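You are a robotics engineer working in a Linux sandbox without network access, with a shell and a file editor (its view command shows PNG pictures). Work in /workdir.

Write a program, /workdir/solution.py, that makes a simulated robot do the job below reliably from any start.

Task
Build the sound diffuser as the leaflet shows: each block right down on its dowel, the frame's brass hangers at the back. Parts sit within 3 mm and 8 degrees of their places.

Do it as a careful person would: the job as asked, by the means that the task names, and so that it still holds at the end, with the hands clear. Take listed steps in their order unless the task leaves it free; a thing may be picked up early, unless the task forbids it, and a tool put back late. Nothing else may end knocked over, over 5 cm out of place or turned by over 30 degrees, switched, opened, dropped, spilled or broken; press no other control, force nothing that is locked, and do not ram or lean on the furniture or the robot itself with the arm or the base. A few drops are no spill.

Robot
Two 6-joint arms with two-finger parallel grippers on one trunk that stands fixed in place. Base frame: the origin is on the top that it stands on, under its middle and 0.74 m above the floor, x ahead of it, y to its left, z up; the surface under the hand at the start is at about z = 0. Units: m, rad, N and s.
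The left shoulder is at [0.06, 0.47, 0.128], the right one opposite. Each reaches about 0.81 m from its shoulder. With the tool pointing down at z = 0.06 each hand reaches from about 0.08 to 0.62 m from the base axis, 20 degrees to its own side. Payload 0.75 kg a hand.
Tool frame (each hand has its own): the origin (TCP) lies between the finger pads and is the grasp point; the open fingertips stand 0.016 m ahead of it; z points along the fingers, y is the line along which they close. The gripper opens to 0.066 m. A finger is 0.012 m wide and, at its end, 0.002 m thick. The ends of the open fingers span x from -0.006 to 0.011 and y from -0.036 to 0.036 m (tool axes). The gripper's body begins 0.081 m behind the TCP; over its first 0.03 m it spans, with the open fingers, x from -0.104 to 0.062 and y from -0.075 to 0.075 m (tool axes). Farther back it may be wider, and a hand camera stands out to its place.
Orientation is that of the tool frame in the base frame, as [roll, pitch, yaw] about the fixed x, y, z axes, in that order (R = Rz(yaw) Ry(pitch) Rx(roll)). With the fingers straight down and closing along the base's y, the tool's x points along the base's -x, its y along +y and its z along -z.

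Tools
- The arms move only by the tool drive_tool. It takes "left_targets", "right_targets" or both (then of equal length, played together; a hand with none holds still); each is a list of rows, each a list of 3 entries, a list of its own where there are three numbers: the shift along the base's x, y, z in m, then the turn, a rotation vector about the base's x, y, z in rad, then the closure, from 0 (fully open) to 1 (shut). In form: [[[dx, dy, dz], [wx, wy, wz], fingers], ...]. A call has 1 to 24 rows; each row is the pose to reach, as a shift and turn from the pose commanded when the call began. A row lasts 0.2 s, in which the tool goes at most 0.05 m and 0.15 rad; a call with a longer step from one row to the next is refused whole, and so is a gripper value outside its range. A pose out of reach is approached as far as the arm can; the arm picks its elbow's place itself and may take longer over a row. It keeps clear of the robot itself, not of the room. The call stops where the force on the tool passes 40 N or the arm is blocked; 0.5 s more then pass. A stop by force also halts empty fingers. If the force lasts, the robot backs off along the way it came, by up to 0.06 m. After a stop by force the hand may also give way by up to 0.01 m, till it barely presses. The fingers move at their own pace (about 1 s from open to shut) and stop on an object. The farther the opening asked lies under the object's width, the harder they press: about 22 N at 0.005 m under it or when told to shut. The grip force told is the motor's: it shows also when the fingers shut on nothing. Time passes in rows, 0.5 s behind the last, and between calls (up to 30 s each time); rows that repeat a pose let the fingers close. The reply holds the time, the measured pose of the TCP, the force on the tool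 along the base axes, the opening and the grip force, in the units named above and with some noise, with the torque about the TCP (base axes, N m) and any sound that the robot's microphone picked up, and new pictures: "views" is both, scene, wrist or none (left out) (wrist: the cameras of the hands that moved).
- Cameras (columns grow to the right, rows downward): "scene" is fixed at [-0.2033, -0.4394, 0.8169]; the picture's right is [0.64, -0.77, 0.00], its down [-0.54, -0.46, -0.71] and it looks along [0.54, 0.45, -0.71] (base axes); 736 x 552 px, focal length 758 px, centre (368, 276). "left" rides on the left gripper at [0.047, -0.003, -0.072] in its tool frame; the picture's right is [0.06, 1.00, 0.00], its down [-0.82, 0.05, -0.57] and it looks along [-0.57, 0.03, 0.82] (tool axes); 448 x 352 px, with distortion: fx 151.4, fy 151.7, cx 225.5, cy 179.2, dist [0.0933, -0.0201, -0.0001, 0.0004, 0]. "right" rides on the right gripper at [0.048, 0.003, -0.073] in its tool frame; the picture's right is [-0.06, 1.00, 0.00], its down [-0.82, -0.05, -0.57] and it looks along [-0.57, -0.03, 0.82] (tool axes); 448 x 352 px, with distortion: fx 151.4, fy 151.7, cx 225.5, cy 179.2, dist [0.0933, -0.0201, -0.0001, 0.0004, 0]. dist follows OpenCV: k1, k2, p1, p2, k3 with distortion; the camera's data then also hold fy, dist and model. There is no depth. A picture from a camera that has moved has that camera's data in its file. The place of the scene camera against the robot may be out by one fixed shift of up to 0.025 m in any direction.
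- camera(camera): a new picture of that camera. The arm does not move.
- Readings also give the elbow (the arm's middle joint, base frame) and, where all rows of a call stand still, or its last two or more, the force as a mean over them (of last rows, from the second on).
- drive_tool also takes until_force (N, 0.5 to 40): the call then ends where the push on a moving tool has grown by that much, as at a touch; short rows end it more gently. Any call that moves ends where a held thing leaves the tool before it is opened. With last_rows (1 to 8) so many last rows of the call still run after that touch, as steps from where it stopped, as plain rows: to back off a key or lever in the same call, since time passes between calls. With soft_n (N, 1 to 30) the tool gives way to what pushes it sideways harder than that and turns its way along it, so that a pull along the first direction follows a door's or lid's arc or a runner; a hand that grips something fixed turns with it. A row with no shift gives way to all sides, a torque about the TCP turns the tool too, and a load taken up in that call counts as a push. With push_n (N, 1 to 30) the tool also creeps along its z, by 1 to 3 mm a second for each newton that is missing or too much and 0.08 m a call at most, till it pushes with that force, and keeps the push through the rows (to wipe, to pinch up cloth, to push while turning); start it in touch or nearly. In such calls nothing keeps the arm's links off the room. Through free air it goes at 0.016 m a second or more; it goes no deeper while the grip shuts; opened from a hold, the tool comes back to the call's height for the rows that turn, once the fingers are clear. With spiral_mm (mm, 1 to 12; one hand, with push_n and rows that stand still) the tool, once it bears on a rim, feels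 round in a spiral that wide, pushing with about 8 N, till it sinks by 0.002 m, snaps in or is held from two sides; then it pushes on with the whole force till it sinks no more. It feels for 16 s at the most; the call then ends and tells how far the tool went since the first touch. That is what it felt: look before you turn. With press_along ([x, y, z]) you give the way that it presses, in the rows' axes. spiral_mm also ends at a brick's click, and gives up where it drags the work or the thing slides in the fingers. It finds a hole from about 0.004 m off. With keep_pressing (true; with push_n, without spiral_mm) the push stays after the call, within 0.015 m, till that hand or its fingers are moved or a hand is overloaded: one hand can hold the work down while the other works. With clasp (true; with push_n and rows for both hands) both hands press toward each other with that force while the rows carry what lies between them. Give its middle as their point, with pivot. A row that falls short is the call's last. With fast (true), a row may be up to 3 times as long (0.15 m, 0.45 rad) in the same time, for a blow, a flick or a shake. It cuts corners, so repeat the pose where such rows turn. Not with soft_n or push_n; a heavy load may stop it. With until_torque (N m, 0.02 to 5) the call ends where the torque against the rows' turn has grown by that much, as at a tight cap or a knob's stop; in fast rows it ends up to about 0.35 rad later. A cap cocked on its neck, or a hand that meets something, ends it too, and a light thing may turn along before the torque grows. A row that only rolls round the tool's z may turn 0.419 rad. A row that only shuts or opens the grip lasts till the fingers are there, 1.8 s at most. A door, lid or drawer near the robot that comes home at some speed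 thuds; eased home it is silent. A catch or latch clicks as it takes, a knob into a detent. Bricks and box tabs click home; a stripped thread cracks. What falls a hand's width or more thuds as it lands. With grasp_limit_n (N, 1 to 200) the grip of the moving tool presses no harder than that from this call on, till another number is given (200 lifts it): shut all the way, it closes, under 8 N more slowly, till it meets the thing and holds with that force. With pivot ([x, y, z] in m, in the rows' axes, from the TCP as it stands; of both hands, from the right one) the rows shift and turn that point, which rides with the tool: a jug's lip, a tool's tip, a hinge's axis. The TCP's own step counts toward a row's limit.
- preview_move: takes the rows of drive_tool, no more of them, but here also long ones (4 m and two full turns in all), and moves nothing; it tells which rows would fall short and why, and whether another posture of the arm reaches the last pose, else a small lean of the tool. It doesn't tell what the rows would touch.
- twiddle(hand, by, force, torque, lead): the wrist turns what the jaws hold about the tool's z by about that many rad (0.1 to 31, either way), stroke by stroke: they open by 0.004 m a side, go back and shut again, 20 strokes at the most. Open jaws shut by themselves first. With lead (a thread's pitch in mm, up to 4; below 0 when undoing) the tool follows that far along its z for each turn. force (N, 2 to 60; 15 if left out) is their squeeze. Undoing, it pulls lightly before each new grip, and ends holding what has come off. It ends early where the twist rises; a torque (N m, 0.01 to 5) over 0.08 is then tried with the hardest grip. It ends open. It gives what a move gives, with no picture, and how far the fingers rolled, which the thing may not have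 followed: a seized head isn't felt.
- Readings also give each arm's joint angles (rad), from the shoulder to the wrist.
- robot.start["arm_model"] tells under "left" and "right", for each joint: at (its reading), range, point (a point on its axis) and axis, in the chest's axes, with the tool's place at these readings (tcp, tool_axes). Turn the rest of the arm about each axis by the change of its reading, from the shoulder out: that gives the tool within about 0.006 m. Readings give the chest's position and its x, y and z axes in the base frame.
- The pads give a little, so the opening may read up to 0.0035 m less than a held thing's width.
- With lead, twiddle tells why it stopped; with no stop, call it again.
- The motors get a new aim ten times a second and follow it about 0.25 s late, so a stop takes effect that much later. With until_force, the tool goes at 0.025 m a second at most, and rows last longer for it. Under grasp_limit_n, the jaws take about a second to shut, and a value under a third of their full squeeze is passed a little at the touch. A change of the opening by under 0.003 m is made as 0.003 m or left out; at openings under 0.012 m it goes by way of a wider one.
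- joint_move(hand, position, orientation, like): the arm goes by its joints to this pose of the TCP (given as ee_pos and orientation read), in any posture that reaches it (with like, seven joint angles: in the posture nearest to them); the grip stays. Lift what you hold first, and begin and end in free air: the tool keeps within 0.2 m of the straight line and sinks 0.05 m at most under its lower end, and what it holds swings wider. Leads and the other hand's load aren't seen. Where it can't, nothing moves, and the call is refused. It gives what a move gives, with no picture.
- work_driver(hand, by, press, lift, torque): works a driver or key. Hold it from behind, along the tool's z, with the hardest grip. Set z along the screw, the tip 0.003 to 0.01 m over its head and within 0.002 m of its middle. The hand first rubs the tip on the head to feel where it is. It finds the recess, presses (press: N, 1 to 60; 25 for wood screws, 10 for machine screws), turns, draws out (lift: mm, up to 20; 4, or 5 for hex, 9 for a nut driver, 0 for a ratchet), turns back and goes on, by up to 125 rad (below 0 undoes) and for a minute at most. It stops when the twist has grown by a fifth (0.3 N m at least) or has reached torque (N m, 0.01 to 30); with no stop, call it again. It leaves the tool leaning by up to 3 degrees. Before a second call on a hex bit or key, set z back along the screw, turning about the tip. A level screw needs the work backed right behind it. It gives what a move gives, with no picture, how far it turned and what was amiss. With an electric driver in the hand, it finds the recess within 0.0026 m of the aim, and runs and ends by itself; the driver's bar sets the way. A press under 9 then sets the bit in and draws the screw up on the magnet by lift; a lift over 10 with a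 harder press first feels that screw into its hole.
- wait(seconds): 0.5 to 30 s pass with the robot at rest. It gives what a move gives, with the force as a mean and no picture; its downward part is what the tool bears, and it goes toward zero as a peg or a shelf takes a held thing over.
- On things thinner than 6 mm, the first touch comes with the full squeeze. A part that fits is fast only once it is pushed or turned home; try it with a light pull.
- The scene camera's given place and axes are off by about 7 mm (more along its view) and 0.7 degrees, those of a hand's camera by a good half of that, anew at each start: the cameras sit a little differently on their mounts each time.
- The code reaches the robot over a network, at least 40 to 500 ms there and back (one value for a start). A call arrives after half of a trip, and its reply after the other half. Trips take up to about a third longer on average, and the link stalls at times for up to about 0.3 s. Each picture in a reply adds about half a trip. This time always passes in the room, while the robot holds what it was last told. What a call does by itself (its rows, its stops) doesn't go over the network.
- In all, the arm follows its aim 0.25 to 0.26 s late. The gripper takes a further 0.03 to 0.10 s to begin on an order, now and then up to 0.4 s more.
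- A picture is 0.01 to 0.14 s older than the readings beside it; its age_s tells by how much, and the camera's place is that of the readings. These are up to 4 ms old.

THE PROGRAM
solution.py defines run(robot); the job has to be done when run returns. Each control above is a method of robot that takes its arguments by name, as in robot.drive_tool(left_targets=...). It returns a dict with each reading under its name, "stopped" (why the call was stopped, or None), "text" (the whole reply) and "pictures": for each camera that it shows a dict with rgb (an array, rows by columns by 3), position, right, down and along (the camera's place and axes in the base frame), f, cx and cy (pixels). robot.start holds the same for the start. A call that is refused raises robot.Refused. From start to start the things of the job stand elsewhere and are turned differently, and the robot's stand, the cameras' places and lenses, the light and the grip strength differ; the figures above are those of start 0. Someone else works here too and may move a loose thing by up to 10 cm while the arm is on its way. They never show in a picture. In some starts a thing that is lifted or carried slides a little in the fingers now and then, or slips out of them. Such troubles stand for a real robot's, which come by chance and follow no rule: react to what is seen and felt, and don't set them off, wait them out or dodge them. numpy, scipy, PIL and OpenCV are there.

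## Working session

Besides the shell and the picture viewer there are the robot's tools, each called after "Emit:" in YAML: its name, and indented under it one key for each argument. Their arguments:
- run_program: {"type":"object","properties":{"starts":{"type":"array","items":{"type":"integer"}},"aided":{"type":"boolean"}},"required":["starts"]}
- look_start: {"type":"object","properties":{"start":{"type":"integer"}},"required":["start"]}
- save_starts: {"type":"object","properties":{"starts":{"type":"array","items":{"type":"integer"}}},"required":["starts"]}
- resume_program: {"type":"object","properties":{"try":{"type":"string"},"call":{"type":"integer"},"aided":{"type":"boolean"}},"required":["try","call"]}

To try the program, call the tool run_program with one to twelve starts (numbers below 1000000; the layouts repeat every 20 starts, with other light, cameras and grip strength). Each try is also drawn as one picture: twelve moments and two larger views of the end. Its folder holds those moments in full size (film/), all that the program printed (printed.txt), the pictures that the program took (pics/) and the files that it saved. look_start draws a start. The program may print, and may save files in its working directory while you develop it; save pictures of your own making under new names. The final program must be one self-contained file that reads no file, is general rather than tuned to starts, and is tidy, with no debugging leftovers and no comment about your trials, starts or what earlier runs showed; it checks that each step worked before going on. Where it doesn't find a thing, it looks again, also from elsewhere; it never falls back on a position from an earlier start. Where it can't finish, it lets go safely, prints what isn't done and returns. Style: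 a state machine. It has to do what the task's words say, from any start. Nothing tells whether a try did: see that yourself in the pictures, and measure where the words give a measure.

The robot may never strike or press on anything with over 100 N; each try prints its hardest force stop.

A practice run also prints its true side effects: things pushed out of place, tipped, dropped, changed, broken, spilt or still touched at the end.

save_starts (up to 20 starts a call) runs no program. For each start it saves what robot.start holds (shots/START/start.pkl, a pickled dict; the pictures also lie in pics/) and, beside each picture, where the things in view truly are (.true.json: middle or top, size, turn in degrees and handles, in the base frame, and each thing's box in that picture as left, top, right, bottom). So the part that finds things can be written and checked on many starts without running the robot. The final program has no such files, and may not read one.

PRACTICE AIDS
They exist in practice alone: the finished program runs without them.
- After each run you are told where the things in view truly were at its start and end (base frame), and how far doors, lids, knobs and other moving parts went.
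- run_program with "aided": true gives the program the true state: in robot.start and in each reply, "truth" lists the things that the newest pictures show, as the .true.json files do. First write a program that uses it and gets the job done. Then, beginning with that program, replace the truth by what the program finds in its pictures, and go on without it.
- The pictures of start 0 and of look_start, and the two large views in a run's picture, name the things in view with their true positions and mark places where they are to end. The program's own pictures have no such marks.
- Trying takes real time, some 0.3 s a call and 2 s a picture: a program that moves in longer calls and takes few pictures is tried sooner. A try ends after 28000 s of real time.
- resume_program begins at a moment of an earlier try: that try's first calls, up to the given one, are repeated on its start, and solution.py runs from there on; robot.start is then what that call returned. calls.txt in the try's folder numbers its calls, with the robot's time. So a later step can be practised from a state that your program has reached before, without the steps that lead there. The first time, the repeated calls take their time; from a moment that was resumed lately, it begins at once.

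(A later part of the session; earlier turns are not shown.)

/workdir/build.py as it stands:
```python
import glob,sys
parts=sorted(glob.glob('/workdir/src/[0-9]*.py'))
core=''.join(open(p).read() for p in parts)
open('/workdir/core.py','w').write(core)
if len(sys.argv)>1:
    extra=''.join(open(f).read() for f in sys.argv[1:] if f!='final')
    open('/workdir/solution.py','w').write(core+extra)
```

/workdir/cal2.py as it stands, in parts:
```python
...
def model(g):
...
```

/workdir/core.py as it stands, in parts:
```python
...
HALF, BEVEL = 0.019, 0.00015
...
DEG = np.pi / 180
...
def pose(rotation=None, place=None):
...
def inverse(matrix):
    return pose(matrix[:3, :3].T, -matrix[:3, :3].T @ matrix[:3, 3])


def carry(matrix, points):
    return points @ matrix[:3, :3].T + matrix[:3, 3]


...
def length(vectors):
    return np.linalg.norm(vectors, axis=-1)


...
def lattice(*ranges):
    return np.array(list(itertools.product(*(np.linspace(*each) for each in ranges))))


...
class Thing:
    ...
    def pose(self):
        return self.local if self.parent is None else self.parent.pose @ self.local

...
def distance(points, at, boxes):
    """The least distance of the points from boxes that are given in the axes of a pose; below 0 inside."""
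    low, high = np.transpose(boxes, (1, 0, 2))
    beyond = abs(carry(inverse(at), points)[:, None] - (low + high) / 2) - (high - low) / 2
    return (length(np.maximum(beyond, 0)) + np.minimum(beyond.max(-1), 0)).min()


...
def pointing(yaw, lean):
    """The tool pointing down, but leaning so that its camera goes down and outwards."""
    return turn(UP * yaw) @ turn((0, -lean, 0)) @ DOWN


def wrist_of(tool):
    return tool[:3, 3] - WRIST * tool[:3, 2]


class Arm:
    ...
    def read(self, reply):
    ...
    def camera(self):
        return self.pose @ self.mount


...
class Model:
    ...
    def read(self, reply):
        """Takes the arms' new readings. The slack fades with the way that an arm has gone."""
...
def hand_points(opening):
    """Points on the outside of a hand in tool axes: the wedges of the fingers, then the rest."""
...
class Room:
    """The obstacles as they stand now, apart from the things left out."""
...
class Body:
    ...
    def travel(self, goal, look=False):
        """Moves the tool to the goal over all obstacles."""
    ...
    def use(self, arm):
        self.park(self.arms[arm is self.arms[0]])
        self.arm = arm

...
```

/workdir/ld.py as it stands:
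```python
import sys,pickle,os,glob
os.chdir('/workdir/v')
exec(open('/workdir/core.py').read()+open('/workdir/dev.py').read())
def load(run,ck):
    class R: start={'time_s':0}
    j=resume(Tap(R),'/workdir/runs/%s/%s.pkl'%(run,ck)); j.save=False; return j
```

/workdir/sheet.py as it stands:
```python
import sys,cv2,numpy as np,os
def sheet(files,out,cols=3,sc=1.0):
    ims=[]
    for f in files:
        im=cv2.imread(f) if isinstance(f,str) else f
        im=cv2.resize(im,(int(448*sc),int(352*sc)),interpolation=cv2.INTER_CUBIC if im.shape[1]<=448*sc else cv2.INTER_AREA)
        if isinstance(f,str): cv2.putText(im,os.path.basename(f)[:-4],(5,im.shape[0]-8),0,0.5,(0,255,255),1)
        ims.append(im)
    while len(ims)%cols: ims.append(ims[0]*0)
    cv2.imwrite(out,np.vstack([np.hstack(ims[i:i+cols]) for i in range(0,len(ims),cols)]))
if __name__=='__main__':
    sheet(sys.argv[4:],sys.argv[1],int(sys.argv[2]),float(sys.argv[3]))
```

Emit:
run_program:
  starts: [35,36,40,41,43,46]
  aided: true

```text
start 35: the program ran to its end; ended at 1146 s after 467 calls; force stops 0; side effects: none; picture: runs/029_start35/film.png
truly, at the start (base frame, m): diffuser frame middle [0.319, 0.104, 0.016], turned -93.0 degrees; extra long block middle [0.402, 0.461, 0.057], turned -89.0 degrees; extra long block middle [0.399, -0.1, 0.057], turned -95.0 degrees; extra long block middle [0.401, 0.392, 0.057], turned -87.0 degrees; long block middle [0.402, -0.17, 0.044], turned -95.0 degrees; long block middle [0.399, 0.32, 0.044], turned -95.0 degrees; extra long block middle [0.401, -0.238, 0.057], turned -92.0 degrees; medium block middle [0.331, 0.459, 0.032], turned -93.0 degrees; long block middle [0.331, -0.099, 0.044], turned -93.0 degrees; long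 block middle [0.33, 0.389, 0.044], turned -96.0 degrees; medium block middle [0.337, -0.161, 0.032], turned -129.0 degrees; medium block middle [0.33, 0.307, 0.032], turned 113.0 degrees; medium block middle [0.338, -0.227, 0.032], turned 29.0 degrees; medium block middle [0.258, 0.458, 0.032], turned -94.0 degrees; short block middle [0.261, -0.1, 0.019], turned -91.0 degrees; short block middle [0.259, 0.39, 0.019], turned -86.0 degrees
truly, at the end (base frame, m): diffuser frame middle [0.319, 0.104, 0.016], turned -93.0 degrees; extra long block middle [0.27, 0.165, 0.068], turned -94.0 degrees; extra long block middle [0.342, 0.044, 0.068], turned -93.0 degrees; extra long block middle [0.35, 0.2, 0.068], turned -93.0 degrees; long block middle [0.266, 0.087, 0.055], turned -3.0 degrees; long block middle [0.346, 0.122, 0.055], turned -93.0 degrees; extra long block middle [0.307, 0.124, 0.068], turned -3.0 degrees; medium block middle [0.348, 0.161, 0.043], turned -93.0 degrees; long block middle [0.301, 0.007, 0.055], turned -93.0 degrees; long block middle [0.309, 0.163, 0.055], turned -93.0 degrees; medium block middle [0.264, 0.047, 0.043], turned -92.0 degrees; medium block middle [0.34, 0.004, 0.043], turned -93.0 degrees; medium block middle [0.305, 0.085, 0.043], turned 87.0 degrees; medium block middle [0.272, 0.204, 0.043], turned -93.0 degrees; short block middle [0.262, 0.008, 0.03], turned -4.0 degrees; short block middle [0.311, 0.202, 0.03], turned 176.0 degrees
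Setback: dropped
Setback: dropped
Setback: dropped
Setback: dropped
Setback: dropped
Setback: dropped
Setback: dropped
The diffuser is built.
seated 18 calls 467

start 36: the program ran to its end; ended at 1583 s after 395 calls; force stops 0; side effects: none; picture: runs/029_start36/film.png
truly, at the start (base frame, m): diffuser frame middle [0.261, 0.051, 0.016], turned -85.0 degrees; extra long block middle [0.334, 0.396, 0.057], turned -88.0 degrees; extra long block middle [0.349, -0.15, 0.057], turned -95.0 degrees; extra long block middle [0.335, 0.327, 0.057], turned -86.0 degrees; long block middle [0.352, -0.22, 0.044], turned -95.0 degrees; long block middle [0.335, 0.256, 0.044], turned -94.0 degrees; extra long block middle [0.34, -0.283, 0.057], turned -52.0 degrees; long block middle [0.273, -0.139, 0.044], turned 14.0 degrees; long block middle [0.264, 0.323, 0.044], turned -95.0 degrees; medium block middle [0.279, -0.222, 0.032], turned -95.0 degrees; medium block middle [0.257, 0.241, 0.032], turned -129.0 degrees; medium block middle [0.28, -0.29, 0.032], turned -87.0 degrees; medium block middle [0.191, 0.391, 0.032], turned -93.0 degrees; short block middle [0.211, -0.15, 0.019], turned -91.0 degrees; short block middle [0.193, 0.322, 0.019], turned -85.0 degrees; short block middle [0.211, -0.22, 0.019], turned -96.0 degrees
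truly, at the end (base frame, m): 
Setback: the block is not where it seemed to be
Setback: dropped
Setback: dropped
Setback: dropped
Not done: 1 of the medium blocks.
Not done: 4 of the long blocks.
Not done: 4 of the extra long blocks.
The diffuser has not passed the last look.
seated 9 calls 395

start 40: the program ran to its end; ended at 977 s after 404 calls; force stops 0; side effects: none; picture: runs/029_start40/film.png
truly, at the start (base frame, m): diffuser frame middle [0.303, 0.054, 0.016], turned -92.0 degrees; extra long block middle [0.388, 0.423, 0.057], turned -83.0 degrees; extra long block middle [0.399, -0.151, 0.057], turned -95.0 degrees; extra long block middle [0.395, 0.354, 0.057], turned -81.0 degrees; long block middle [0.402, -0.22, 0.044], turned -95.0 degrees; long block middle [0.401, 0.283, 0.044], turned -89.0 degrees; extra long block middle [0.401, -0.288, 0.057], turned -92.0 degrees; medium block middle [0.318, 0.414, 0.032], turned -87.0 degrees; long block middle [0.331, -0.15, 0.044], turned -93.0 degrees; long block middle [0.324, 0.343, 0.044], turned -90.0 degrees; medium block middle [0.329, -0.222, 0.032], turned -95.0 degrees; medium block middle [0.333, 0.274, 0.032], turned -80.0 degrees; medium block middle [0.33, -0.29, 0.032], turned -87.0 degrees; medium block middle [0.246, 0.405, 0.032], turned -88.0 degrees; short block middle [0.261, -0.15, 0.019], turned -91.0 degrees; short block middle [0.253, 0.337, 0.019], turned -80.0 degrees
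truly, at the end (base frame, m): diffuser frame middle [0.303, 0.054, 0.016], turned -92.0 degrees; extra long block middle [0.333, 0.151, 0.068], turned 179.0 degrees; extra long block middle [0.328, -0.005, 0.068], turned -92.0 degrees; extra long block middle [0.253, 0.114, 0.068], turned -92.0 degrees; long block middle [0.288, -0.043, 0.055], turned 178.0 degrees; long block middle [0.33, 0.073, 0.055], turned -92.0 degrees; extra long block middle [0.291, 0.075, 0.068], turned -2.0 degrees; medium block middle [0.332, 0.112, 0.043], turned 178.0 degrees; long block middle [0.251, 0.036, 0.055], turned 88.0 degrees; long block middle [0.292, 0.114, 0.055], turned -92.0 degrees; medium block middle [0.327, -0.045, 0.043], turned -92.0 degrees; medium block middle [0.29, 0.035, 0.043], turned 178.0 degrees; medium block middle [0.249, -0.003, 0.043], turned -2.0 degrees; medium block middle [0.254, 0.154, 0.043], turned -92.0 degrees; short block middle [0.289, -0.004, 0.03], turned -2.0 degrees; short block middle [0.294, 0.152, 0.03], turned 178.0 degrees
Setback: dropped
Setback: dropped
Setback: another block is not where it was
Setback: the block is not in the fingers as it was
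Setback: the block is not in the fingers as it was
Setback: the right arm was stopped: stopped in row 4 (right hand): the held thing left the tool; the commanded pose is now the measured one
The diffuser is built.
seated 18 calls 404

start 41: the program ran to its end; ended at 1019 s after 450 calls; force stops 0; side effects: none; picture: runs/029_start41/film.png
truly, at the start (base frame, m): diffuser frame middle [0.313, 0.093, 0.016], turned -88.0 degrees; extra long block middle [0.39, 0.449, 0.057], turned -86.0 degrees; extra long block middle [0.416, -0.098, 0.057], turned 78.0 degrees; extra long block middle [0.393, 0.38, 0.057], turned -85.0 degrees; long block middle [0.402, -0.17, 0.044], turned -95.0 degrees; long block middle [0.395, 0.308, 0.044], turned -92.0 degrees; extra long block middle [0.401, -0.238, 0.057], turned -92.0 degrees; medium block middle [0.32, 0.444, 0.032], turned -90.0 degrees; long block middle [0.331, -0.099, 0.044], turned -93.0 degrees; long block middle [0.322, 0.373, 0.044], turned -93.0 degrees; medium block middle [0.329, -0.172, 0.032], turned -95.0 degrees; medium block middle [0.327, 0.304, 0.032], turned -83.0 degrees; medium block middle [0.33, -0.24, 0.032], turned -87.0 degrees; medium block middle [0.247, 0.439, 0.032], turned -91.0 degrees; short block middle [0.261, -0.1, 0.019], turned -91.0 degrees; short block middle [0.251, 0.371, 0.019], turned -83.0 degrees
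truly, at the end (base frame, m): diffuser frame middle [0.314, 0.093, 0.016], turned -88.0 degrees; extra long block middle [0.337, 0.191, 0.068], turned -89.0 degrees; extra long block middle [0.3, 0.112, 0.068], turned 92.0 degrees; extra long block middle [0.26, 0.15, 0.068], turned -88.0 degrees; long block middle [0.303, -0.005, 0.055], turned -178.0 degrees; long block middle [0.339, 0.113, 0.055], turned -88.0 degrees; extra long block middle [0.341, 0.034, 0.068], turned 1.0 degrees; medium block middle [0.338, 0.152, 0.043], turned -178.0 degrees; long block middle [0.262, 0.071, 0.055], turned 91.0 degrees; long block middle [0.299, 0.151, 0.055], turned -88.0 degrees; medium block middle [0.342, -0.005, 0.043], turned 2.0 degrees; medium block middle [0.301, 0.072, 0.043], turned -178.0 degrees; medium block middle [0.263, 0.032, 0.043], turned 1.0 degrees; medium block middle [0.259, 0.189, 0.043], turned -88.0 degrees; short block middle [0.302, 0.034, 0.03], turned 92.0 degrees; short block middle [0.298, 0.19, 0.03], turned 92.0 degrees
Setback: dropped
Setback: dropped
Setback: dropped
Setback: the right arm was stopped: stopped in row 4 (right hand): the held thing left the tool; the commanded pose is now the measured one
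Setback: dropped
Setback: dropped
Setback: the left arm was stopped: stopped in row 4 (left hand): the held thing left the tool; the commanded pose is now the measured one
Setback: dropped
Setback: dropped
The diffuser is built.
seated 18 calls 450

start 43: the program ran to its end; ended at 935 s after 404 calls; force stops 0; side effects: none; picture: runs/029_start43/film.png
truly, at the start (base frame, m): diffuser frame middle [0.327, 0.118, 0.016], turned -82.0 degrees; extra long block middle [0.402, 0.461, 0.057], turned -89.0 degrees; extra long block middle [0.4, -0.105, 0.057], turned -98.0 degrees; extra long block middle [0.401, 0.392, 0.057], turned -87.0 degrees; long block middle [0.399, -0.175, 0.044], turned -98.0 degrees; long block middle [0.399, 0.32, 0.044], turned -95.0 degrees; extra long block middle [0.41, -0.252, 0.057], turned 167.0 degrees; medium block middle [0.331, 0.46, 0.032], turned -93.0 degrees; long block middle [0.332, -0.101, 0.044], turned -95.0 degrees; long block middle [0.33, 0.389, 0.044], turned -96.0 degrees; medium block middle [0.326, -0.173, 0.032], turned -98.0 degrees; medium block middle [0.331, 0.319, 0.032], turned -86.0 degrees; medium block middle [0.324, -0.242, 0.032], turned -90.0 degrees; medium block middle [0.258, 0.458, 0.032], turned -94.0 degrees; short block middle [0.262, -0.098, 0.019], turned -94.0 degrees; short block middle [0.259, 0.39, 0.019], turned -86.0 degrees
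truly, at the end (base frame, m): diffuser frame middle [0.327, 0.118, 0.016], turned -82.0 degrees; extra long block middle [0.266, 0.168, 0.068], turned -82.0 degrees; extra long block middle [0.311, 0.135, 0.068], turned -81.0 degrees; extra long block middle [0.339, 0.219, 0.068], turned -171.0 degrees; long block middle [0.278, 0.091, 0.055], turned -82.0 degrees; long block middle [0.35, 0.141, 0.055], turned -82.0 degrees; extra long block middle [0.361, 0.063, 0.068], turned -82.0 degrees; medium block middle [0.344, 0.18, 0.043], turned -171.0 degrees; long block middle [0.328, 0.02, 0.055], turned -81.0 degrees; long block middle [0.305, 0.175, 0.055], turned -82.0 degrees; medium block middle [0.283, 0.052, 0.043], turned -82.0 degrees; medium block middle [0.317, 0.097, 0.043], turned 8.0 degrees; medium block middle [0.367, 0.025, 0.043], turned 8.0 degrees; medium block middle [0.261, 0.207, 0.043], turned -82.0 degrees; short block middle [0.272, 0.13, 0.03], turned 8.0 degrees; short block middle [0.3, 0.213, 0.03], turned -172.0 degrees
Setback: the block is not where it seemed to be
Setback: dropped
Setback: dropped
Setback: dropped
Setback: dropped
Setback: dropped
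The diffuser is built.
seated 18 calls 404

start 46: the program ran to its end; ended at 1778 s after 482 calls; force stops 3, the hardest at 54 N; side effects: none; picture: runs/029_start46/film.png
truly, at the start (base frame, m): diffuser frame middle [0.201, 0.015, 0.016], turned -84.0 degrees; extra long block middle [0.294, 0.369, 0.057], turned 80.0 degrees; extra long block middle [0.312, -0.198, 0.057], turned 57.0 degrees; extra long block middle [0.301, 0.283, 0.057], turned -89.0 degrees; long block middle [0.302, -0.27, 0.044], turned -95.0 degrees; long block middle [0.297, 0.212, 0.044], turned -97.0 degrees; extra long block middle [0.301, -0.338, 0.057], turned -92.0 degrees; medium block middle [0.234, 0.353, 0.032], turned -95.0 degrees; long block middle [0.231, -0.199, 0.044], turned -93.0 degrees; long block middle [0.23, 0.283, 0.044], turned -98.0 degrees; medium block middle [0.229, -0.272, 0.032], turned -95.0 degrees; medium block middle [0.228, 0.213, 0.032], turned -88.0 degrees; medium block middle [0.23, -0.34, 0.032], turned -87.0 degrees; medium block middle [0.161, 0.355, 0.032], turned -96.0 degrees; short block middle [0.161, -0.2, 0.019], turned -91.0 degrees; short block middle [0.159, 0.287, 0.019], turned -88.0 degrees
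truly, at the end (base frame, m): diffuser frame middle [0.202, 0.014, 0.016], turned -84.0 degrees; extra long block middle [0.294, 0.369, 0.057], turned 80.0 degrees; extra long block middle [0.312, -0.198, 0.057], turned 57.0 degrees; extra long block middle [0.303, 0.284, 0.057], turned -79.0 degrees; long block middle [0.199, -0.084, 0.055], turned -174.0 degrees; long block middle [0.084, 0.026, 0.019], turned -160.0 degrees; extra long block middle [0.301, -0.338, 0.057], turned -92.0 degrees; medium block middle [0.222, 0.076, 0.043], turned -174.0 degrees; long block middle [0.225, 0.036, 0.055], turned 96.0 degrees; long block middle [0.183, 0.072, 0.055], turned -84.0 degrees; medium block middle [0.238, -0.08, 0.043], turned -174.0 degrees; medium block middle [0.19, -0.006, 0.043], turned -174.0 degrees; medium block middle [0.156, -0.05, 0.043], turned 6.0 degrees; medium block middle [0.14, 0.106, 0.043], turned 96.0 degrees; short block middle [0.195, -0.045, 0.03], turned 6.0 degrees; short block middle [0.148, 0.028, 0.03], turned 96.0 degrees
Setback: dropped
Setback: dropped
Setback: dropped
Setback: dropped
Setback: the left arm was stopped: stopped in row 3 (left hand): the force on the tool passed its limit at 54 N (the readings are from after the stop); the commanded pose is now the measured one
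Setback: dropped
Setback: dropped
Setback: the block is not where it seemed to be
Setback: the left arm was stopped: stopped in row 5 (left hand): the force on the tool passed its limit at 52 N (the readings are from after the stop); the commanded pose is now the measured one
Setback: the left arm was stopped: stopped in row 6 (left hand): the force on the tool passed its limit at 41 N (the readings are from after the stop); the commanded pose is now the measured one
Setback: dropped
Setback: dropped
Setback: no arm gets at the long block
Setback: no arm gets at the long block
Setback: no arm gets at the long block
Setback: no arm gets at the long block
Setback: no arm gets at the long block
Setback: no arm gets at the long block
Setback: no arm gets at the long block
Setback: no arm gets at the long block
Setback: no arm gets at the long block
Setback: no arm gets at the long block
Not done: 1 of the long blocks.
Not done: 4 of the extra long blocks.
The diffuser has not passed the last look.
seated 13 calls 482
```

```bash
cd /workdir && python3 brief.py 029_start36 029_start46 029_start40 | cut -c1-300
```

```text
runs/029_start36
  c85 t232 L M [190 391 4] -> (2, 0) l22 d270 !!approach block is not where it seemed to be ex M [216 344 33] FOUND [216 343 31] axis [-0 -0 1] n 6 F 5.8 m 6
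  c94 t264 L M [216 343 4] -> (2, 0) l15 d270 DROP M 5 9 [199 143 116] !!bring dropped ex M [136 163 28] FOUND [136 163 28] axis [-0 0 -1] n 10 F 5.4 m 88
  c133 t358 R M [ 275 -223 4] -> (0, 5) l15 d270 DROP M 3 10 [ 284 -108 158] !!bring dropped ex M [ 275 -218 31] FOUND [ 275 -218 31] axis [-0 0 1] n 11 F 8.4 m 86
  c159 t420 R M [ 276 -292 4] -> (2, 4) l15 d160 DROP M 3 16 [ 237 -232 225] !!bring dropped ex M [ 266 -283 32] FOUND [ 266 -283 32] axis [-0.01 0 1 ] n 10 F 5.8 m 83
  c185 t483 L M [136 163 55] -> [110 -60 55] l160 d322 n 9 F 6.4 m 88
  c196 t543 R M [109 -61 56] -> [110 -60 55] l160 d199 n 10 F 11.1 m 94
  c209 t606 R M [109 -59 56] -> [110 -60 55] l160 d199 n 8 F 8.8 m 94
  c219 t660 R M [111 -59 56] -> [110 -60 55] l160 d199 n 8 F 10.5 m 98
  c229 t714 R M [110 -59 56] -> [110 -60 55] l160 d199 n 8 F 12.7 m 95
  c239 t767 R M [110 -60 56] -> [110 -60 55] l160 d199 n 8 F 10.1 m 94
  c249 t821 R M [110 -59 56] -> [110 -60 55] l160 d199 n 8 F 9.1 m 95
  c259 t875 R M [110 -59 56] -> [110 -60 55] l160 d199 n 8 F 8.1 m 93
  c269 t928 R M [110 -59 56] -> [110 -60 55] l160 d199 n 9 F 7.6 m 95
  c280 t982 R M [110 -59 56] -> [110 -60 55] l160 d199 n 8 F 9.5 m 98
  c290 t1036 R M [110 -59 56] -> [110 -60 55] l160 d199 n 9 F 9.2 m 94
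  c301 t1091 R M [110 -59 56] -> [110 -60 55] l160 d199 n 8 F 9.7 m 96
  c311 t1144 R M [110 -59 56] -> [110 -60 55] l160 d199 n 8 F 9.3 m 94
  c321 t1198 R M [110 -59 56] -> [110 -60 55] l160 d199 n 8 F 9.3 m 94
  c331 t1251 R M [110 -59 55] -> [110 -60 55] l160 d199 n 8 F 9.6 m 96
  c341 t1304 R M [110 -60 56] -> [110 -60 55] l160 d199 n 8 F 9.4 m 96
  c351 t1359 R M [110 -59 55] -> [110 -60 55] l160 d199 n 9 F 11.1 m 97
  c362 t1413 R M [109 -59 56] -> [110 -60 55] l160 d199 n 8 F 13.1 m 94
  c372 t1466 R M [110 -59 55] -> [110 -60 55] l160 d199 n 9 F 10.8 m 96
  c383 t1521 R M [109 -59 55] -> [110 -60 55] l160 d199 n 8 F 9.8 m 95
  seats 9 worst [0.8, 0.7, 0.5, 0.7, 0.9, 0.6] Fmax 15.3 min* [6, 75, 79] == finish call 393 t 1575 real 2382 cpu 833
runs/029_start46
  c36 t114 R S [ 157 -202 5] -> (1, 4) l8 d195 DROP S 4 16 [ 160 -180 142] !!bring dropped ex S [ 157 -204 23] FOUND [ 158 -204 21] axis [-0.01 -0 1 ] n 11 F 7.5 m 81
  c63 t184 R S [ 158 -272 5] -> (0, 3) l0 d195 DROP S 2 12 [ 187 -174 166] !!bring dropped ex S [ 157 -272 21] FOUND [ 158 -273 20] axis [-0 0.01 1 ] n 11 F 6.5 m 88
  c129 t356 L M [225 211 4] -> (0, 1) l15 d195 DROP M 5 7 [219 72 125] !!bring dropped ex M [221 208 20] FOUND [222 208 23] axis [0 1 0] n 11 F 8.2 m 87
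  c174 t474 R M [ 227 -343 4] -> (2, 4) l15 d160 DROP M 4 16 [ 197 -260 160] !!bring dropped ex M [ 218 -323 34] FOUND [ 218 -323 32] axis [-0.01 0.01 1 ] n 11 F 6.3 m 81
  c205 t550 L L [294 210 4] -> [330 0 0] l15 d270 n 10 F 5.6 m 84
  c218 t600 L M [222 181 22] -> [330 72 19] l100 d197 n 8 F 10.5 m 88
  c228 t632 L M [330 72 20] -> [330 100 0] l50 d439 !!grasp left arm was stopped: stopped in row 3 (left hand):  n 4 F 30.8 m 100
  c234 t655 L M [331 72 20] -> [155 214 4] l40 d197 n 8 F 11.8 m 93
  c262 t729 L L [227 281 3] -> (1, 1) l15 d270 DROP L 2 11 [199 201 203] !!bring dropped ex L [222 278 44] FOUND [222 278 44] axis [0 0 1] n 10 F 5.8 m 79
  c291 t800 R L [ 228 -202 4] -> (1, 5) l15 d270 DROP L 7 9 [195 -86 166] !!bring dropped ex L [ 199 -131 40] FOUND [ 200 -130 40] axis [-0.03 0.8 0.6 ] n 10 F 6.1 m 78
  c303 t839 L L [ 201 -162 16] -> [330 100 0] l30 d561 !!grasp block is not where it seemed to be ex L [ 199 -132 43] FOUND [ 200 -130 40] axis [-0.03 0.8 0.6 ] n 10 F 9.3 m 60
  c314 t887 L L [ 201 -162 16] -> [330 100 0] l30 d561 !!set_down left arm was stopped: stopped in row 5 (left hand !!set_down left arm was stopped: stopped in row 6 (left hand n 22 F 15.8 m 61
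  c358 t1020 R L [ 299 -273 3] -> (1, 5) l8 d270 DROP L 2 14 [ 245 -240 178] !!bring dropped ex L [ 297 -273 45] FOUND [ 298 -273 44] axis [-0 0 1] n 10 F 6.5 m 87
  c388 t1098 R L [330 1 -1] -> (2, 3) l15 d160 DROP L 8 11 [147 -16 178] !!bring dropped ex L [81 25 14] FOUND [81 23 19] axis [-0.34 0.94 -0 ] n 11 F 8.6 m 87
  c403 t1162 !!choose no arm gets at long block ex L [84 25 20] FOUND [81 24 19] axis [-0.34 0.94 -0 ] n 6 F 9.4 m 87
  c412 t1230 !!choose no arm gets at long block ex L [82 23 20] FOUND [81 23 19] axis [-0.34 0.94 -0 ] n 6 F 6.6 m 89
  c421 t1297 !!choose no arm gets at long block ex L [83 24 14] FOUND [81 23 19] axis [-0.34 0.94 -0 ] n 7 F 6.8 m 2
  c431 t1368 !!choose no arm gets at long block ex L [82 26 14] FOUND [81 23 19] axis [-0.34 0.94 -0 ] n 5 F 9.6 m 92
  c437 t1420 !!choose no arm gets at long block ex L [82 23 19] FOUND [81 23 19] axis [-0.34 0.94 -0 ] n 5 F 7.1 m 89
  c443 t1470 !!choose no arm gets at long block ex L [87 23 29] FOUND [81 23 19] axis [-0.34 0.94 -0 ] n 6 F 6.6 m 90
  c452 t1540 !!choose no arm gets at long block ex L [82 25 20] FOUND [81 23 19] axis [-0.34 0.94 -0 ] n 6 F 9.5 m 90
  c461 t1609 !!choose no arm gets at long block ex L [83 23 26] FOUND [81 23 19] axis [-0.34 0.94 -0 ] n 6 F 10.3 m 92
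  c470 t1680 !!choose no arm gets at long block ex L [81 26 11] FOUND [81 23 19] axis [-0.34 0.94 -0 ] n 6 F 7.3 m 88
  c479 t1746 !!choose no arm gets at long block n 2 F 2.0 m 0
  seats 13 worst [0.6, 0.7, 0.7, 1.1, 1.1, 0.6] Fmax 30.8 min* [2, 60, 61] == finish call 481 t 1774 real 2283 cpu 533
runs/029_start40
  c44 t123 R S [ 260 -218 5] -> (0, 3) l15 d160 DROP S 3 16 [ 274 -150 161] !!bring dropped ex S [ 265 -205 21] FOUND [ 266 -205 20] axis [-0.01 -0 1 ] n 11 F 6.9 m 86
  c85 t213 L S [258 269 3] -> (2, 2) l15 d195 DROP S 5 10 [251 87 92] !!bring dropped ex S [242 -50 60] ex S [308 205 22] ex S [294 190 54] ex S [326 188 52] ex S [241 -53 65] ex S [369 44 41] ex S [257 265 19] FOUND [257 265 19] axis [ 0.01 0 -1 ] n 21 F 7.1 m 15
  c108 t292 L S [257 265 34] -> [121 109 19] l140 d153 n 9 F 7.2 m 93
  c120 t322 L S [121 109 19] -> [110 120 0] l50 d200 n 8 F 8.5 m 87
  c185 t466 R M [ 329 -219 4] -> (0, 5) l8 d270 !!approach another block is not where it was ex X [ 402 -285 54] FOUND [ 401 -285 56] axis [-0 0 1] n 7 F 6.8 m 98
  c225 t556 R L [ 330 -147 4] -> (1, 5) l15 d270 !!grasp block is not in fingers as it was !!bring block is not in fingers as it was !!bring right arm was stopped: stopped in row 4 (right hand) ex L [292 -82 39] FOUND [290 -80 48] axis [-0.24 0.84 0.48] n 13 F 8.0 m 36
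  c240 t600 R L [ 299 -114 29] -> [130 -40 19] l70 d664 n 9 F 12.0 m 91
  c300 t740 L L [131 -39 19] -> [130 60 0] l60 d137 n 8 F 5.0 m 89
  seats 18 worst [1.1, 1.6, 1.0, 0.9, 0.9, 0.8] Fmax 17.5 min* [15, 36, 70] == finish call 403 t 973 real 1391 cpu 170
```

```bash
cd /workdir && sed -n '/== choose call 228/,/== recover/p;/== choose call 314/,/== release/p' runs/029_start46/log.txt | cut -c1-190; grep "fixtures" runs/029_start46/log.txt | head -1
```

```text
== choose call 228 t 632 real 859 cpu 102
   plan left medium [330.  72.  20.] -> [330. 100.   0.] lean 50 tip 43.9
== approach call 228 t 632 real 862 cpu 105
   230 t645 l at [335  99  97] err [4.6 -2.3 16.1|-1.3 -1.5 1.0] F [ 0.4  0.5 30.8] op 52.9
   230 WATCH cam [-0.4 1.0 0.7|0.3 -0.5 0.3] fr [0.3 0.1] 87 F77 *m100 S87 l96 M92 S93 M93 S97 M95 g98 
      hole medium [None, None] None
== grasp call 230 t 645 real 872 cpu 106
   STOPPED 231 stopped in row 3 (left hand): the force on the tool passed its limit at 54 N (the readings are from after the stop); the commanded pose is now the measured one
   231 t647 l at [339 100 102] err [8.1 -1.8 42.5|-2.5 -2.2 1.9] F [0.3 0.  4.3] op 52.9
   SETBACK grasp the left arm was stopped: stopped in row 3 (left hand): the force on the tool passed its limit at 54 N (the readings are from after the stop); the commanded pose is now the 
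== recover call 231 t 647 real 875 cpu 106
== choose call 314 t 887 real 1215 cpu 148
   315 t896 r at [ 272 -420  249] err [1.7 1.0 -1.2|0.0 -0.1 -0.2] F [2.8 0.4 2.3] op 65.5
   plan left long [ 201. -162.   16.] -> [330. 100.   0.] lean 30 tip 56.1
== approach call 315 t 896 real 1231 cpu 154
   316 t902 l at [ 202 -141  100] err [-0.7 0.2 -1.2|-0.3 0.2 -0.1] F [ 0.9 -1.   2. ] op 47.6
   316 WATCH cam [0.2 0.6 0.2|-0.0 -0.1 -0.1] fr [-0.  -0.1] 0 x93 *l96 M97 x99 S75 g88 
      hole long [None, np.False_] False
== grasp call 316 t 902 real 1238 cpu 154
   317 t904 l at [ 202 -141   78] err [0.5 0.1 0.2|0.0 0.1 0.1] F [ 0.2 -0.4  0.8] op 47.6
   317 WATCH cam [-0.1 0.2 -0.5|-0.0 -0.0 0.0] fr [-0.  0.] 82 F76 x86 *l86 M87 x99 S78 g92 
   318 t906 l at [ 199 -142   47] err [-1.1 -0.4 1.5|0.0 0.2 -0.1] F [ 1.1 -0.6  1.9] op 47.6
   318 WATCH cam [0.3 0.0 -0.3|0.1 -0.0 0.1] fr [-0.  0.] 0 *l61 M66 x96 l100 S66 g40 
   320 t910 l at [ 200 -143  111] err [0.2 -1.2 -0.4|0.1 0.1 -0.2] F [ 1.2 -1.1 -3. ] op 37.1
   320 WATCH cam [-0.4 -0.4 -0.1|0.0 -0.1 -0.1] fr [-0.  -0.1] 81 F70 x95 *l90 M92 S82 held [-0.3 0.5 0.0|-0.2 -0.0 0.0]
   truth [0.202, -0.13, 0.105] yaw -84.0 tilt 52 est-true [-0.5 -0.2 -0.8] frame [0.201, 0.014, 0.016] -84.0
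== bring call 320 t 910 real 1252 cpu 154
   322 t919 l at [333 109  68] err [2.3 -3.2 8.0|-0.2 -0.6 0.2] F [ 0.7 -1.3 15.8] op 37.1
   322 WATCH cam [0.6 0.3 0.9|0.3 -0.3 0.1] fr [0.1 0.4] 88 F77 M99 S96 l98 M89 S99 *l97 held [0.7 -0.2 0.4|0.3 0.6 -0.1]
== set_down call 322 t 919 real 1267 cpu 155
   STOPPED 323 stopped in row 5 (left hand): the force on the tool passed its limit at 52 N (the readings are from after the stop); the commanded pose is now the measured one
   323 t921 l at [338 106  72] err [8.0 -6.9 29.7|-2.2 -2.5 0.1] F [-1.   1.1 -0.9] op 37.1
   SETBACK set_down the left arm was stopped: stopped in row 5 (left hand): the force on the tool passed its limit at 52 N (the readings are from after the stop); the commanded pose is now t
== recover call 323 t 921 real 1271 cpu 155
   324 t924 l at [337 105 166] err [-1.1 0.2 -3.5|0.4 0.3 -0.3] F [ 0.4 -0.8 -3.5] op 37.1 C
   325 t928 l at [195  33 245] err [-0.8 2.1 -5.0|0.5 -0.0 0.1] F [-1.9  6.7 -4.3] op 37.1
   326 t931 l at [126  10 249] err [0.3 -1.2 -0.5|0.2 -0.2 -0.1] F [-0.7  4.9 -3.2] op 37.1
   327 t935 l at [241  27 249] err [0.1 0.5 -0.6|-0.1 -0.1 0.0] F [-4.   8.2 -3.3] op 37.1
   327 WATCH cam [-1.1 0.2 0.2|-0.1 -0.1 -0.1] fr [-0.6 -0.2] 92 F78 x81 M98 L92 S100 x100 M99 S72 x91 *l96 x96 S100 l99 M98 S92 held [-0.1 -0.1 -0.0|0.0 -0.1 0.1]
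== bring call 327 t 935 real 1298 cpu 159
   328 t941 l at [332 110  66] err [1.7 -2.8 7.0|-0.3 -0.5 0.2] F [ 1.4 -0.9 12.7] op 37.1
   328 WATCH cam [0.5 0.3 0.8|0.3 -0.2 0.0] fr [-0.1 -0. ] 89 F77 M99 S97 l99 M95 S97 *l97 held [0.1 -0.1 0.1|0.1 0.0 -0.0]
== set_down call 328 t 941 real 1305 cpu 159
   STOPPED 329 stopped in row 6 (left hand): the force on the tool passed its limit at 41 N (the readings are from after the stop); the commanded pose is now the measured one
   329 t944 l at [336 107  59] err [5.6 -5.3 16.4|-0.7 -1.4 0.3] F [ 0.9  0.1 -4.3] op 37.1
   SETBACK set_down the left arm was stopped: stopped in row 6 (left hand): the force on the tool passed its limit at 41 N (the readings are from after the stop); the commanded pose is now t
== recover call 329 t 944 real 1309 cpu 159
   330 t946 l at [338 105 177] err [2.4 -2.0 7.6|-0.7 -0.9 -0.2] F [-0.1 -0.2 -3.2] op 37.1 C
   331 t950 l at [198  31 256] err [2.7 0.1 6.4|-0.5 0.8 -0.2] F [-2.3  6.7 -4.3] op 37.1
   332 t954 l at [125  10 250] err [-0.6 -0.9 -0.3|-0.1 -0.2 -0.4] F [-1.1  2.5 -1.3] op 37.1
   333 t957 l at [241  25 249] err [0.5 -0.8 -1.1|-0.2 0.1 0.1] F [-2.8  7.7 -5.4] op 37.1
   333 WATCH cam [-0.7 0.3 -0.0|-0.1 -0.1 -0.1] fr [-0.5 -0.4] 93 F80 x64 M98 L94 S99 x100 M98 S77 x91 *l96 x95 S100 l98 M100 S91 held [-0.1 -0.0 -0.0|-0.0 -0.1 0.1]
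== bring call 333 t 957 real 1331 cpu 163
   334 t964 l at [332 110  66] err [1.0 -2.3 6.5|-0.4 -0.6 0.2] F [ 0.6 -1.  11.6] op 37.1
   334 WATCH cam [0.6 0.3 0.9|0.3 -0.2 0.0] fr [ 0.  -0.1] 88 F77 M96 S96 l99 M94 S96 *l97 held [0.1 -0.0 0.1|0.1 -0.0 -0.0]
== set_down call 334 t 964 real 1338 cpu 163
   335 t966 l at [328 112  41] err [-2.3 -0.9 -1.9|-0.1 -0.0 -0.3] F [ 0.2 -0.5  2. ] op 37.1
   335 WATCH cam [0.3 -0.0 -0.1|0.1 0.0 0.0] fr [0.2 0. ] 81 F76 l98 M89 S90 *l100 held [0.1 -0.0 0.0|0.0 0.1 0.0]
      misfit [-2.2 -0.9 5.9|-0.1 0.0 -0.3] aim [[0. 0.]]
   336 t968 l at [329 112  43] err [-1.2 -0.3 0.4|0.1 0.4 -0.1] F [-0.7  0.1 -4.1] op 37.1
      misfit [-1.5 -0.2 8.4|0.1 0.4 -0.1] aim [[0. 0.]]
   337 t970 l at [329 113  34] err [-0.9 0.5 2.5|-0.3 0.2 -0.1] F [-0.1  0.1  6.7] op 37.1 C
== release call 337 t 970 real 1347 cpu 164
   lost 0 frame [185.19  10.59  -0.18] -84.23537090205242 fixtures [array([454.98, 105.04, -22.5 ]), array([200., 680.,   0.]), array([ 200., -690.,    0.])]
```

```bash
cd /workdir && cat > t14.py <<'EOF'
exec(open('/workdir/ld.py').read())
calls=pickle.load(open('/workdir/runs/029_start46/calls.pkl','rb'))
for ck,n in (('ck_231_recover',230),('ck_323_recover',322),('ck_329_recover',328)):
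    j=load('029_start46',ck); arm=j.arm; arm.read(calls[n][2])
    print(n,arm.joints,'z',arm.pose[:3,2],'x',arm.pose[:3,0],'wrist',wrist_of(arm.pose)*1e3, calls[n][2]['left_elbow'], calls[n][2]['left_contact_force'],calls[n][2]['left_torque'])
    P=hand_points(arm.opening); room=Room(j.model,j.block)
    print(sorted((round(1e3*distance(carry(arm.pose,P),t.pose,t.boxes),1),tuple((t.place*1e3).round())) for t in room.things)[:3])
    for b in j.model.loose:
        if b.kind==3 and length(b.place-arm.pose[:3,3])<.25: print((carry(inverse(arm.pose)@b.pose,lattice((-HALF,HALF,2),(-HALF,HALF,2),(b.length,b.length,1)))*1e3).round().tolist())
print(j.model.fixtures[3].pose, j.model.fixtures[3].boxes)
EOF
python3 t14.py; python3 sheet.py v/s.jpg 2 0.8 runs/029_start46/o_{230,322}.jpg; ls runs/029_start46/film
```

```text
230 [0.74 0.17 1.99 0.88 0.62 1.68] z [ 0.04 -0.66 -0.75] x [-0.01 -0.76  0.66] wrist [327.14 231.95 248.78] [0.1411, 0.396, 0.4139] [0.4, 0.5, 30.8] [5.14, 0.75, -0.24]
[(np.float64(11.7), (np.float64(298.0), np.float64(281.0), np.float64(3.0))), (np.float64(32.1), (np.float64(227.0), np.float64(281.0), np.float64(3.0))), (np.float64(53.4), (np.float64(455.0), np.float64(105.0), np.float64(-22.0)))]
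[[-114.0, 52.0, -116.0], [-143.0, 52.0, -141.0], [-115.0, 14.0, -114.0], [-144.0, 14.0, -139.0]]
322 [0.78 0.22 1.94 0.57 0.65 1.96] z [ 0.02 -0.5  -0.86] x [-0.   -0.86  0.5 ] wrist [329.4 210.  241.8] [0.1491, 0.382, 0.4071] [0.7, -1.3, 15.8] [2.43, 0.39, -0.11]
[(np.float64(8.1), (np.float64(298.0), np.float64(281.0), np.float64(3.0))), (np.float64(51.4), (np.float64(455.0), np.float64(105.0), np.float64(-22.0))), (np.float64(65.4), (np.float64(219.0), np.float64(74.0), np.float64(14.0)))]
[[-112.0, 52.0, -112.0], [-145.0, 52.0, -131.0], [-112.0, 14.0, -111.0], [-145.0, 14.0, -130.0]]
328 [0.78 0.23 1.93 0.56 0.66 1.98] z [ 0.01 -0.49 -0.87] x [ 0.   -0.87  0.49] wrist [330.71 208.93 241.25] [0.1501, 0.381, 0.407] [1.4, -0.9, 12.7] [1.95, 0.32, -0.09]
[(np.float64(7.8), (np.float64(298.0), np.float64(281.0), np.float64(3.0))), (np.float64(50.9), (np.float64(455.0), np.float64(105.0), np.float64(-22.0))), (np.float64(64.7), (np.float64(219.0), np.float64(74.0), np.float64(14.0)))]
[[-111.0, 52.0, -111.0], [-144.0, 53.0, -130.0], [-112.0, 14.0, -111.0], [-145.0, 15.0, -130.0]]
[[ 0.87  0.04  0.5   0.45]
 [-0.03  1.   -0.02  0.11]
 [-0.5   0.    0.87 -0.02]
 [ 0.    0.    0.    1.  ]] ((array([-0.05, -0.21,  0.  ]), array([0.05, 0.21, 0.3 ])),)
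00_0s.png
01_64s.png
02_102s.png
03_169s.png
04_271s.png
05_381s.png
06_612s.png
07_797s.png
08_985s.png
09_1227s.png
10_1445s.png
11_1778s.png
```

View /workdir/runs/029_start46/film.png

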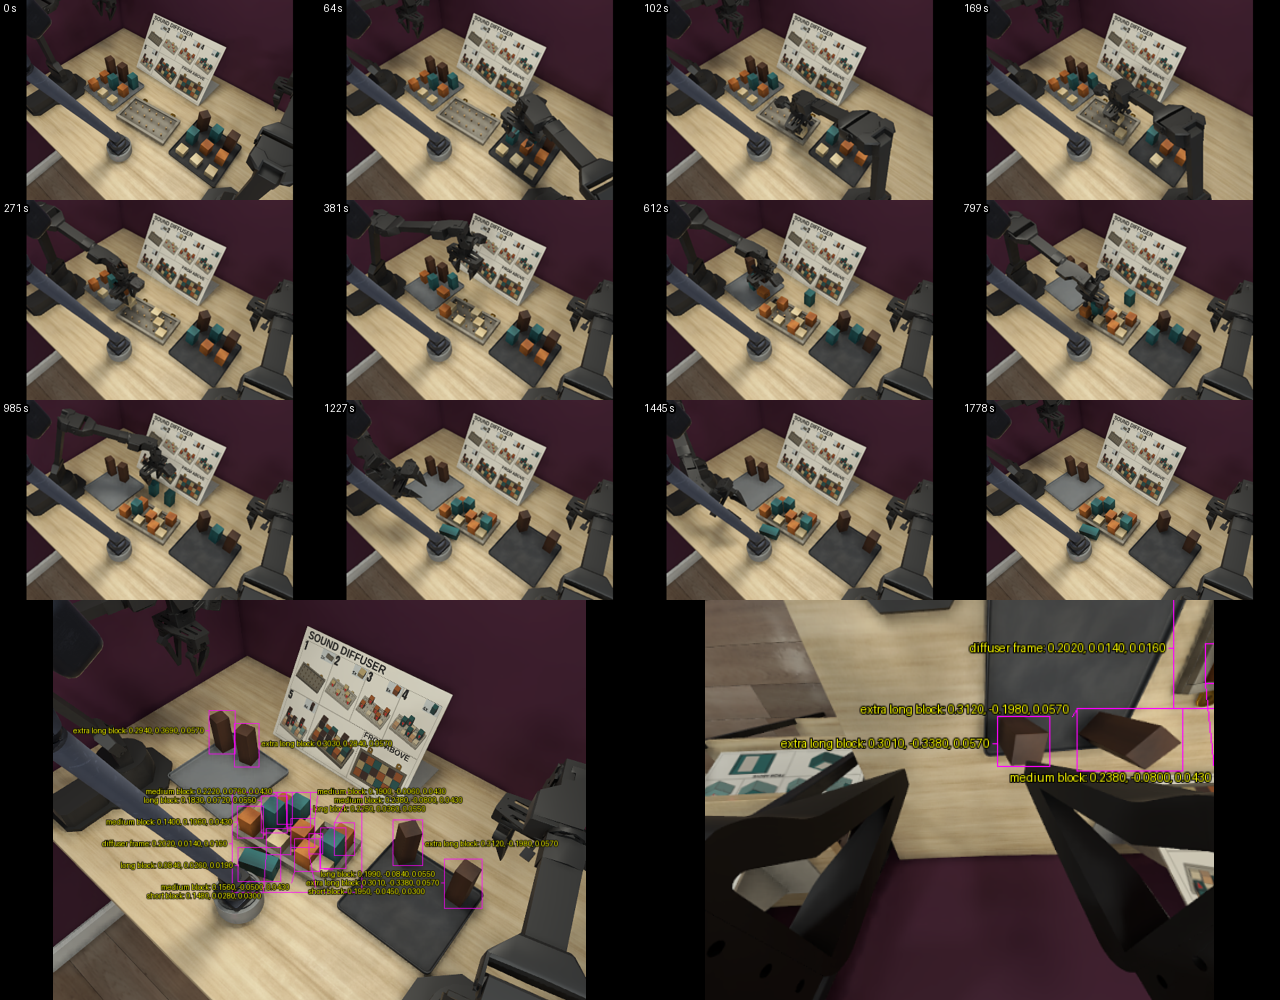

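```bash
cd /workdir && cat > exp9.py <<'EOF'

class Exp(Dev):
    def survey(s):
        s.use(s.arms[1]); out=[]
        for yaw, lean in ((-50,0),(-50,45),(40,0),(-50,-40),(130,0)):
            try:
                s.travel(pose(pointing(yaw*DEG, lean*DEG), (0.17,-0.13,0.26)))
            except Setback as e:
                print(yaw,lean,e); continue
            r=s.robot.camera(camera='scene'); out.append((s.arm.pose, r['pictures']['scene']))
        pickle.dump(out,open('hand.pkl','wb'))
JOB=Exp
EOF
echo "" > cfg0.py; python3 build.py dev.py exp9.py cfg0.py
```

```text
(no output)
```

Emit:
run_program:
  starts: [0]
  aided: true

```text
start 0: the program ran to its end; ended at 19 s after 9 calls; force stops 0; side effects: none; picture: runs/030_start0/film.png
truly, at the start (base frame, m): diffuser frame middle [0.303, 0.054, 0.016], turned -92.0 degrees; extra long block middle [0.388, 0.423, 0.057], turned -83.0 degrees; extra long block middle [0.399, -0.151, 0.057], turned -95.0 degrees; extra long block middle [0.395, 0.354, 0.057], turned -81.0 degrees; long block middle [0.402, -0.22, 0.044], turned -95.0 degrees; long block middle [0.401, 0.283, 0.044], turned -89.0 degrees; extra long block middle [0.401, -0.288, 0.057], turned -92.0 degrees; medium block middle [0.318, 0.414, 0.032], turned -87.0 degrees; long block middle [0.331, -0.15, 0.044], turned -93.0 degrees; long block middle [0.324, 0.343, 0.044], turned -90.0 degrees; medium block middle [0.329, -0.222, 0.032], turned -95.0 degrees; medium block middle [0.333, 0.274, 0.032], turned -80.0 degrees; medium block middle [0.33, -0.29, 0.032], turned -87.0 degrees; medium block middle [0.246, 0.405, 0.032], turned -88.0 degrees; short block middle [0.261, -0.15, 0.019], turned -91.0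 degrees; short block middle [0.253, 0.337, 0.019], turned -80.0 degrees
truly, at the end (base frame, m): diffuser frame middle [0.303, 0.054, 0.016], turned -92.0 degrees; extra long block middle [0.388, 0.423, 0.057], turned -83.0 degrees; extra long block middle [0.399, -0.151, 0.057], turned -95.0 degrees; extra long block middle [0.395, 0.354, 0.057], turned -81.0 degrees; long block middle [0.402, -0.22, 0.044], turned -95.0 degrees; long block middle [0.401, 0.283, 0.044], turned -89.0 degrees; medium block middle [0.318, 0.414, 0.032], turned -87.0 degrees; long block middle [0.331, -0.15, 0.044], turned -93.0 degrees; long block middle [0.324, 0.343, 0.044], turned -90.0 degrees; medium block middle [0.329, -0.222, 0.032], turned -95.0 degrees; medium block middle [0.333, 0.274, 0.032], turned -80.0 degrees; medium block middle [0.33, -0.29, 0.032], turned -87.0 degrees; medium block middle [0.246, 0.405, 0.032], turned -88.0 degrees; short block middle [0.261, -0.15, 0.019], turned -91.0 degrees; short block middle [0.253, 0.337, 0.019], turned -80.0 degrees; short block middle [0.261, -0.22, 0.019], turned -96.0 degrees
-50 45 the right arm finds no way
Not done: the frame does not lie with its hangers at the back.
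Not done: 5 of the short blocks.
Not done: 5 of the medium blocks.
Not done: 4 of the long blocks.
Not done: 4 of the extra long blocks.
The diffuser has not passed the last look.
seated 0 calls 9
```

```bash
cd /workdir && cat > t15.py <<'EOF'
exec(open('/workdir/ld.py').read())
out=pickle.load(open('/workdir/runs/030_start0/hand.pkl','rb')); ims=[]
for T,d in out:
    def pr(p):
        q=(p-d['position'])@np.array([d['right'],d['down'],d['along']]).T
        return q[:,:2]/q[:,2:]*d['f']+(d['cx'],d['cy'])
    c=pr(carry(T,np.array([[0,0,-.1]])))[0]; x0,y0=int(c[0]-170),int(c[1]-170)
    im=np.pad(d['rgb'][:,:,::-1],((200,200),(200,200),(0,0)))[y0+200:y0+540,x0+200:x0+540]
    im=cv2.resize((255*(im/255)**.5).astype(np.uint8),None,fx=2,fy=2,interpolation=cv2.INTER_CUBIC)
    P=hand_points(.066)
    for u in (pr(carry(T,P))-(x0,y0))*2: cv2.circle(im,tuple(int(a) for a in u),1,(0,255,0),-1)
    for p in ((-.112,0,-.111),(-.15,0,-.15)):
        u=((pr(carry(T,np.array([p])))-(x0,y0))*2)[0]; cv2.circle(im,tuple(int(a) for a in u),4,(0,0,255),1)
    ims.append(im)
cv2.imwrite('s.jpg',np.vstack([np.hstack(ims[:2]),np.hstack(ims[2:4])]))
EOF
python3 t15.py
```

```text
(no output)
```

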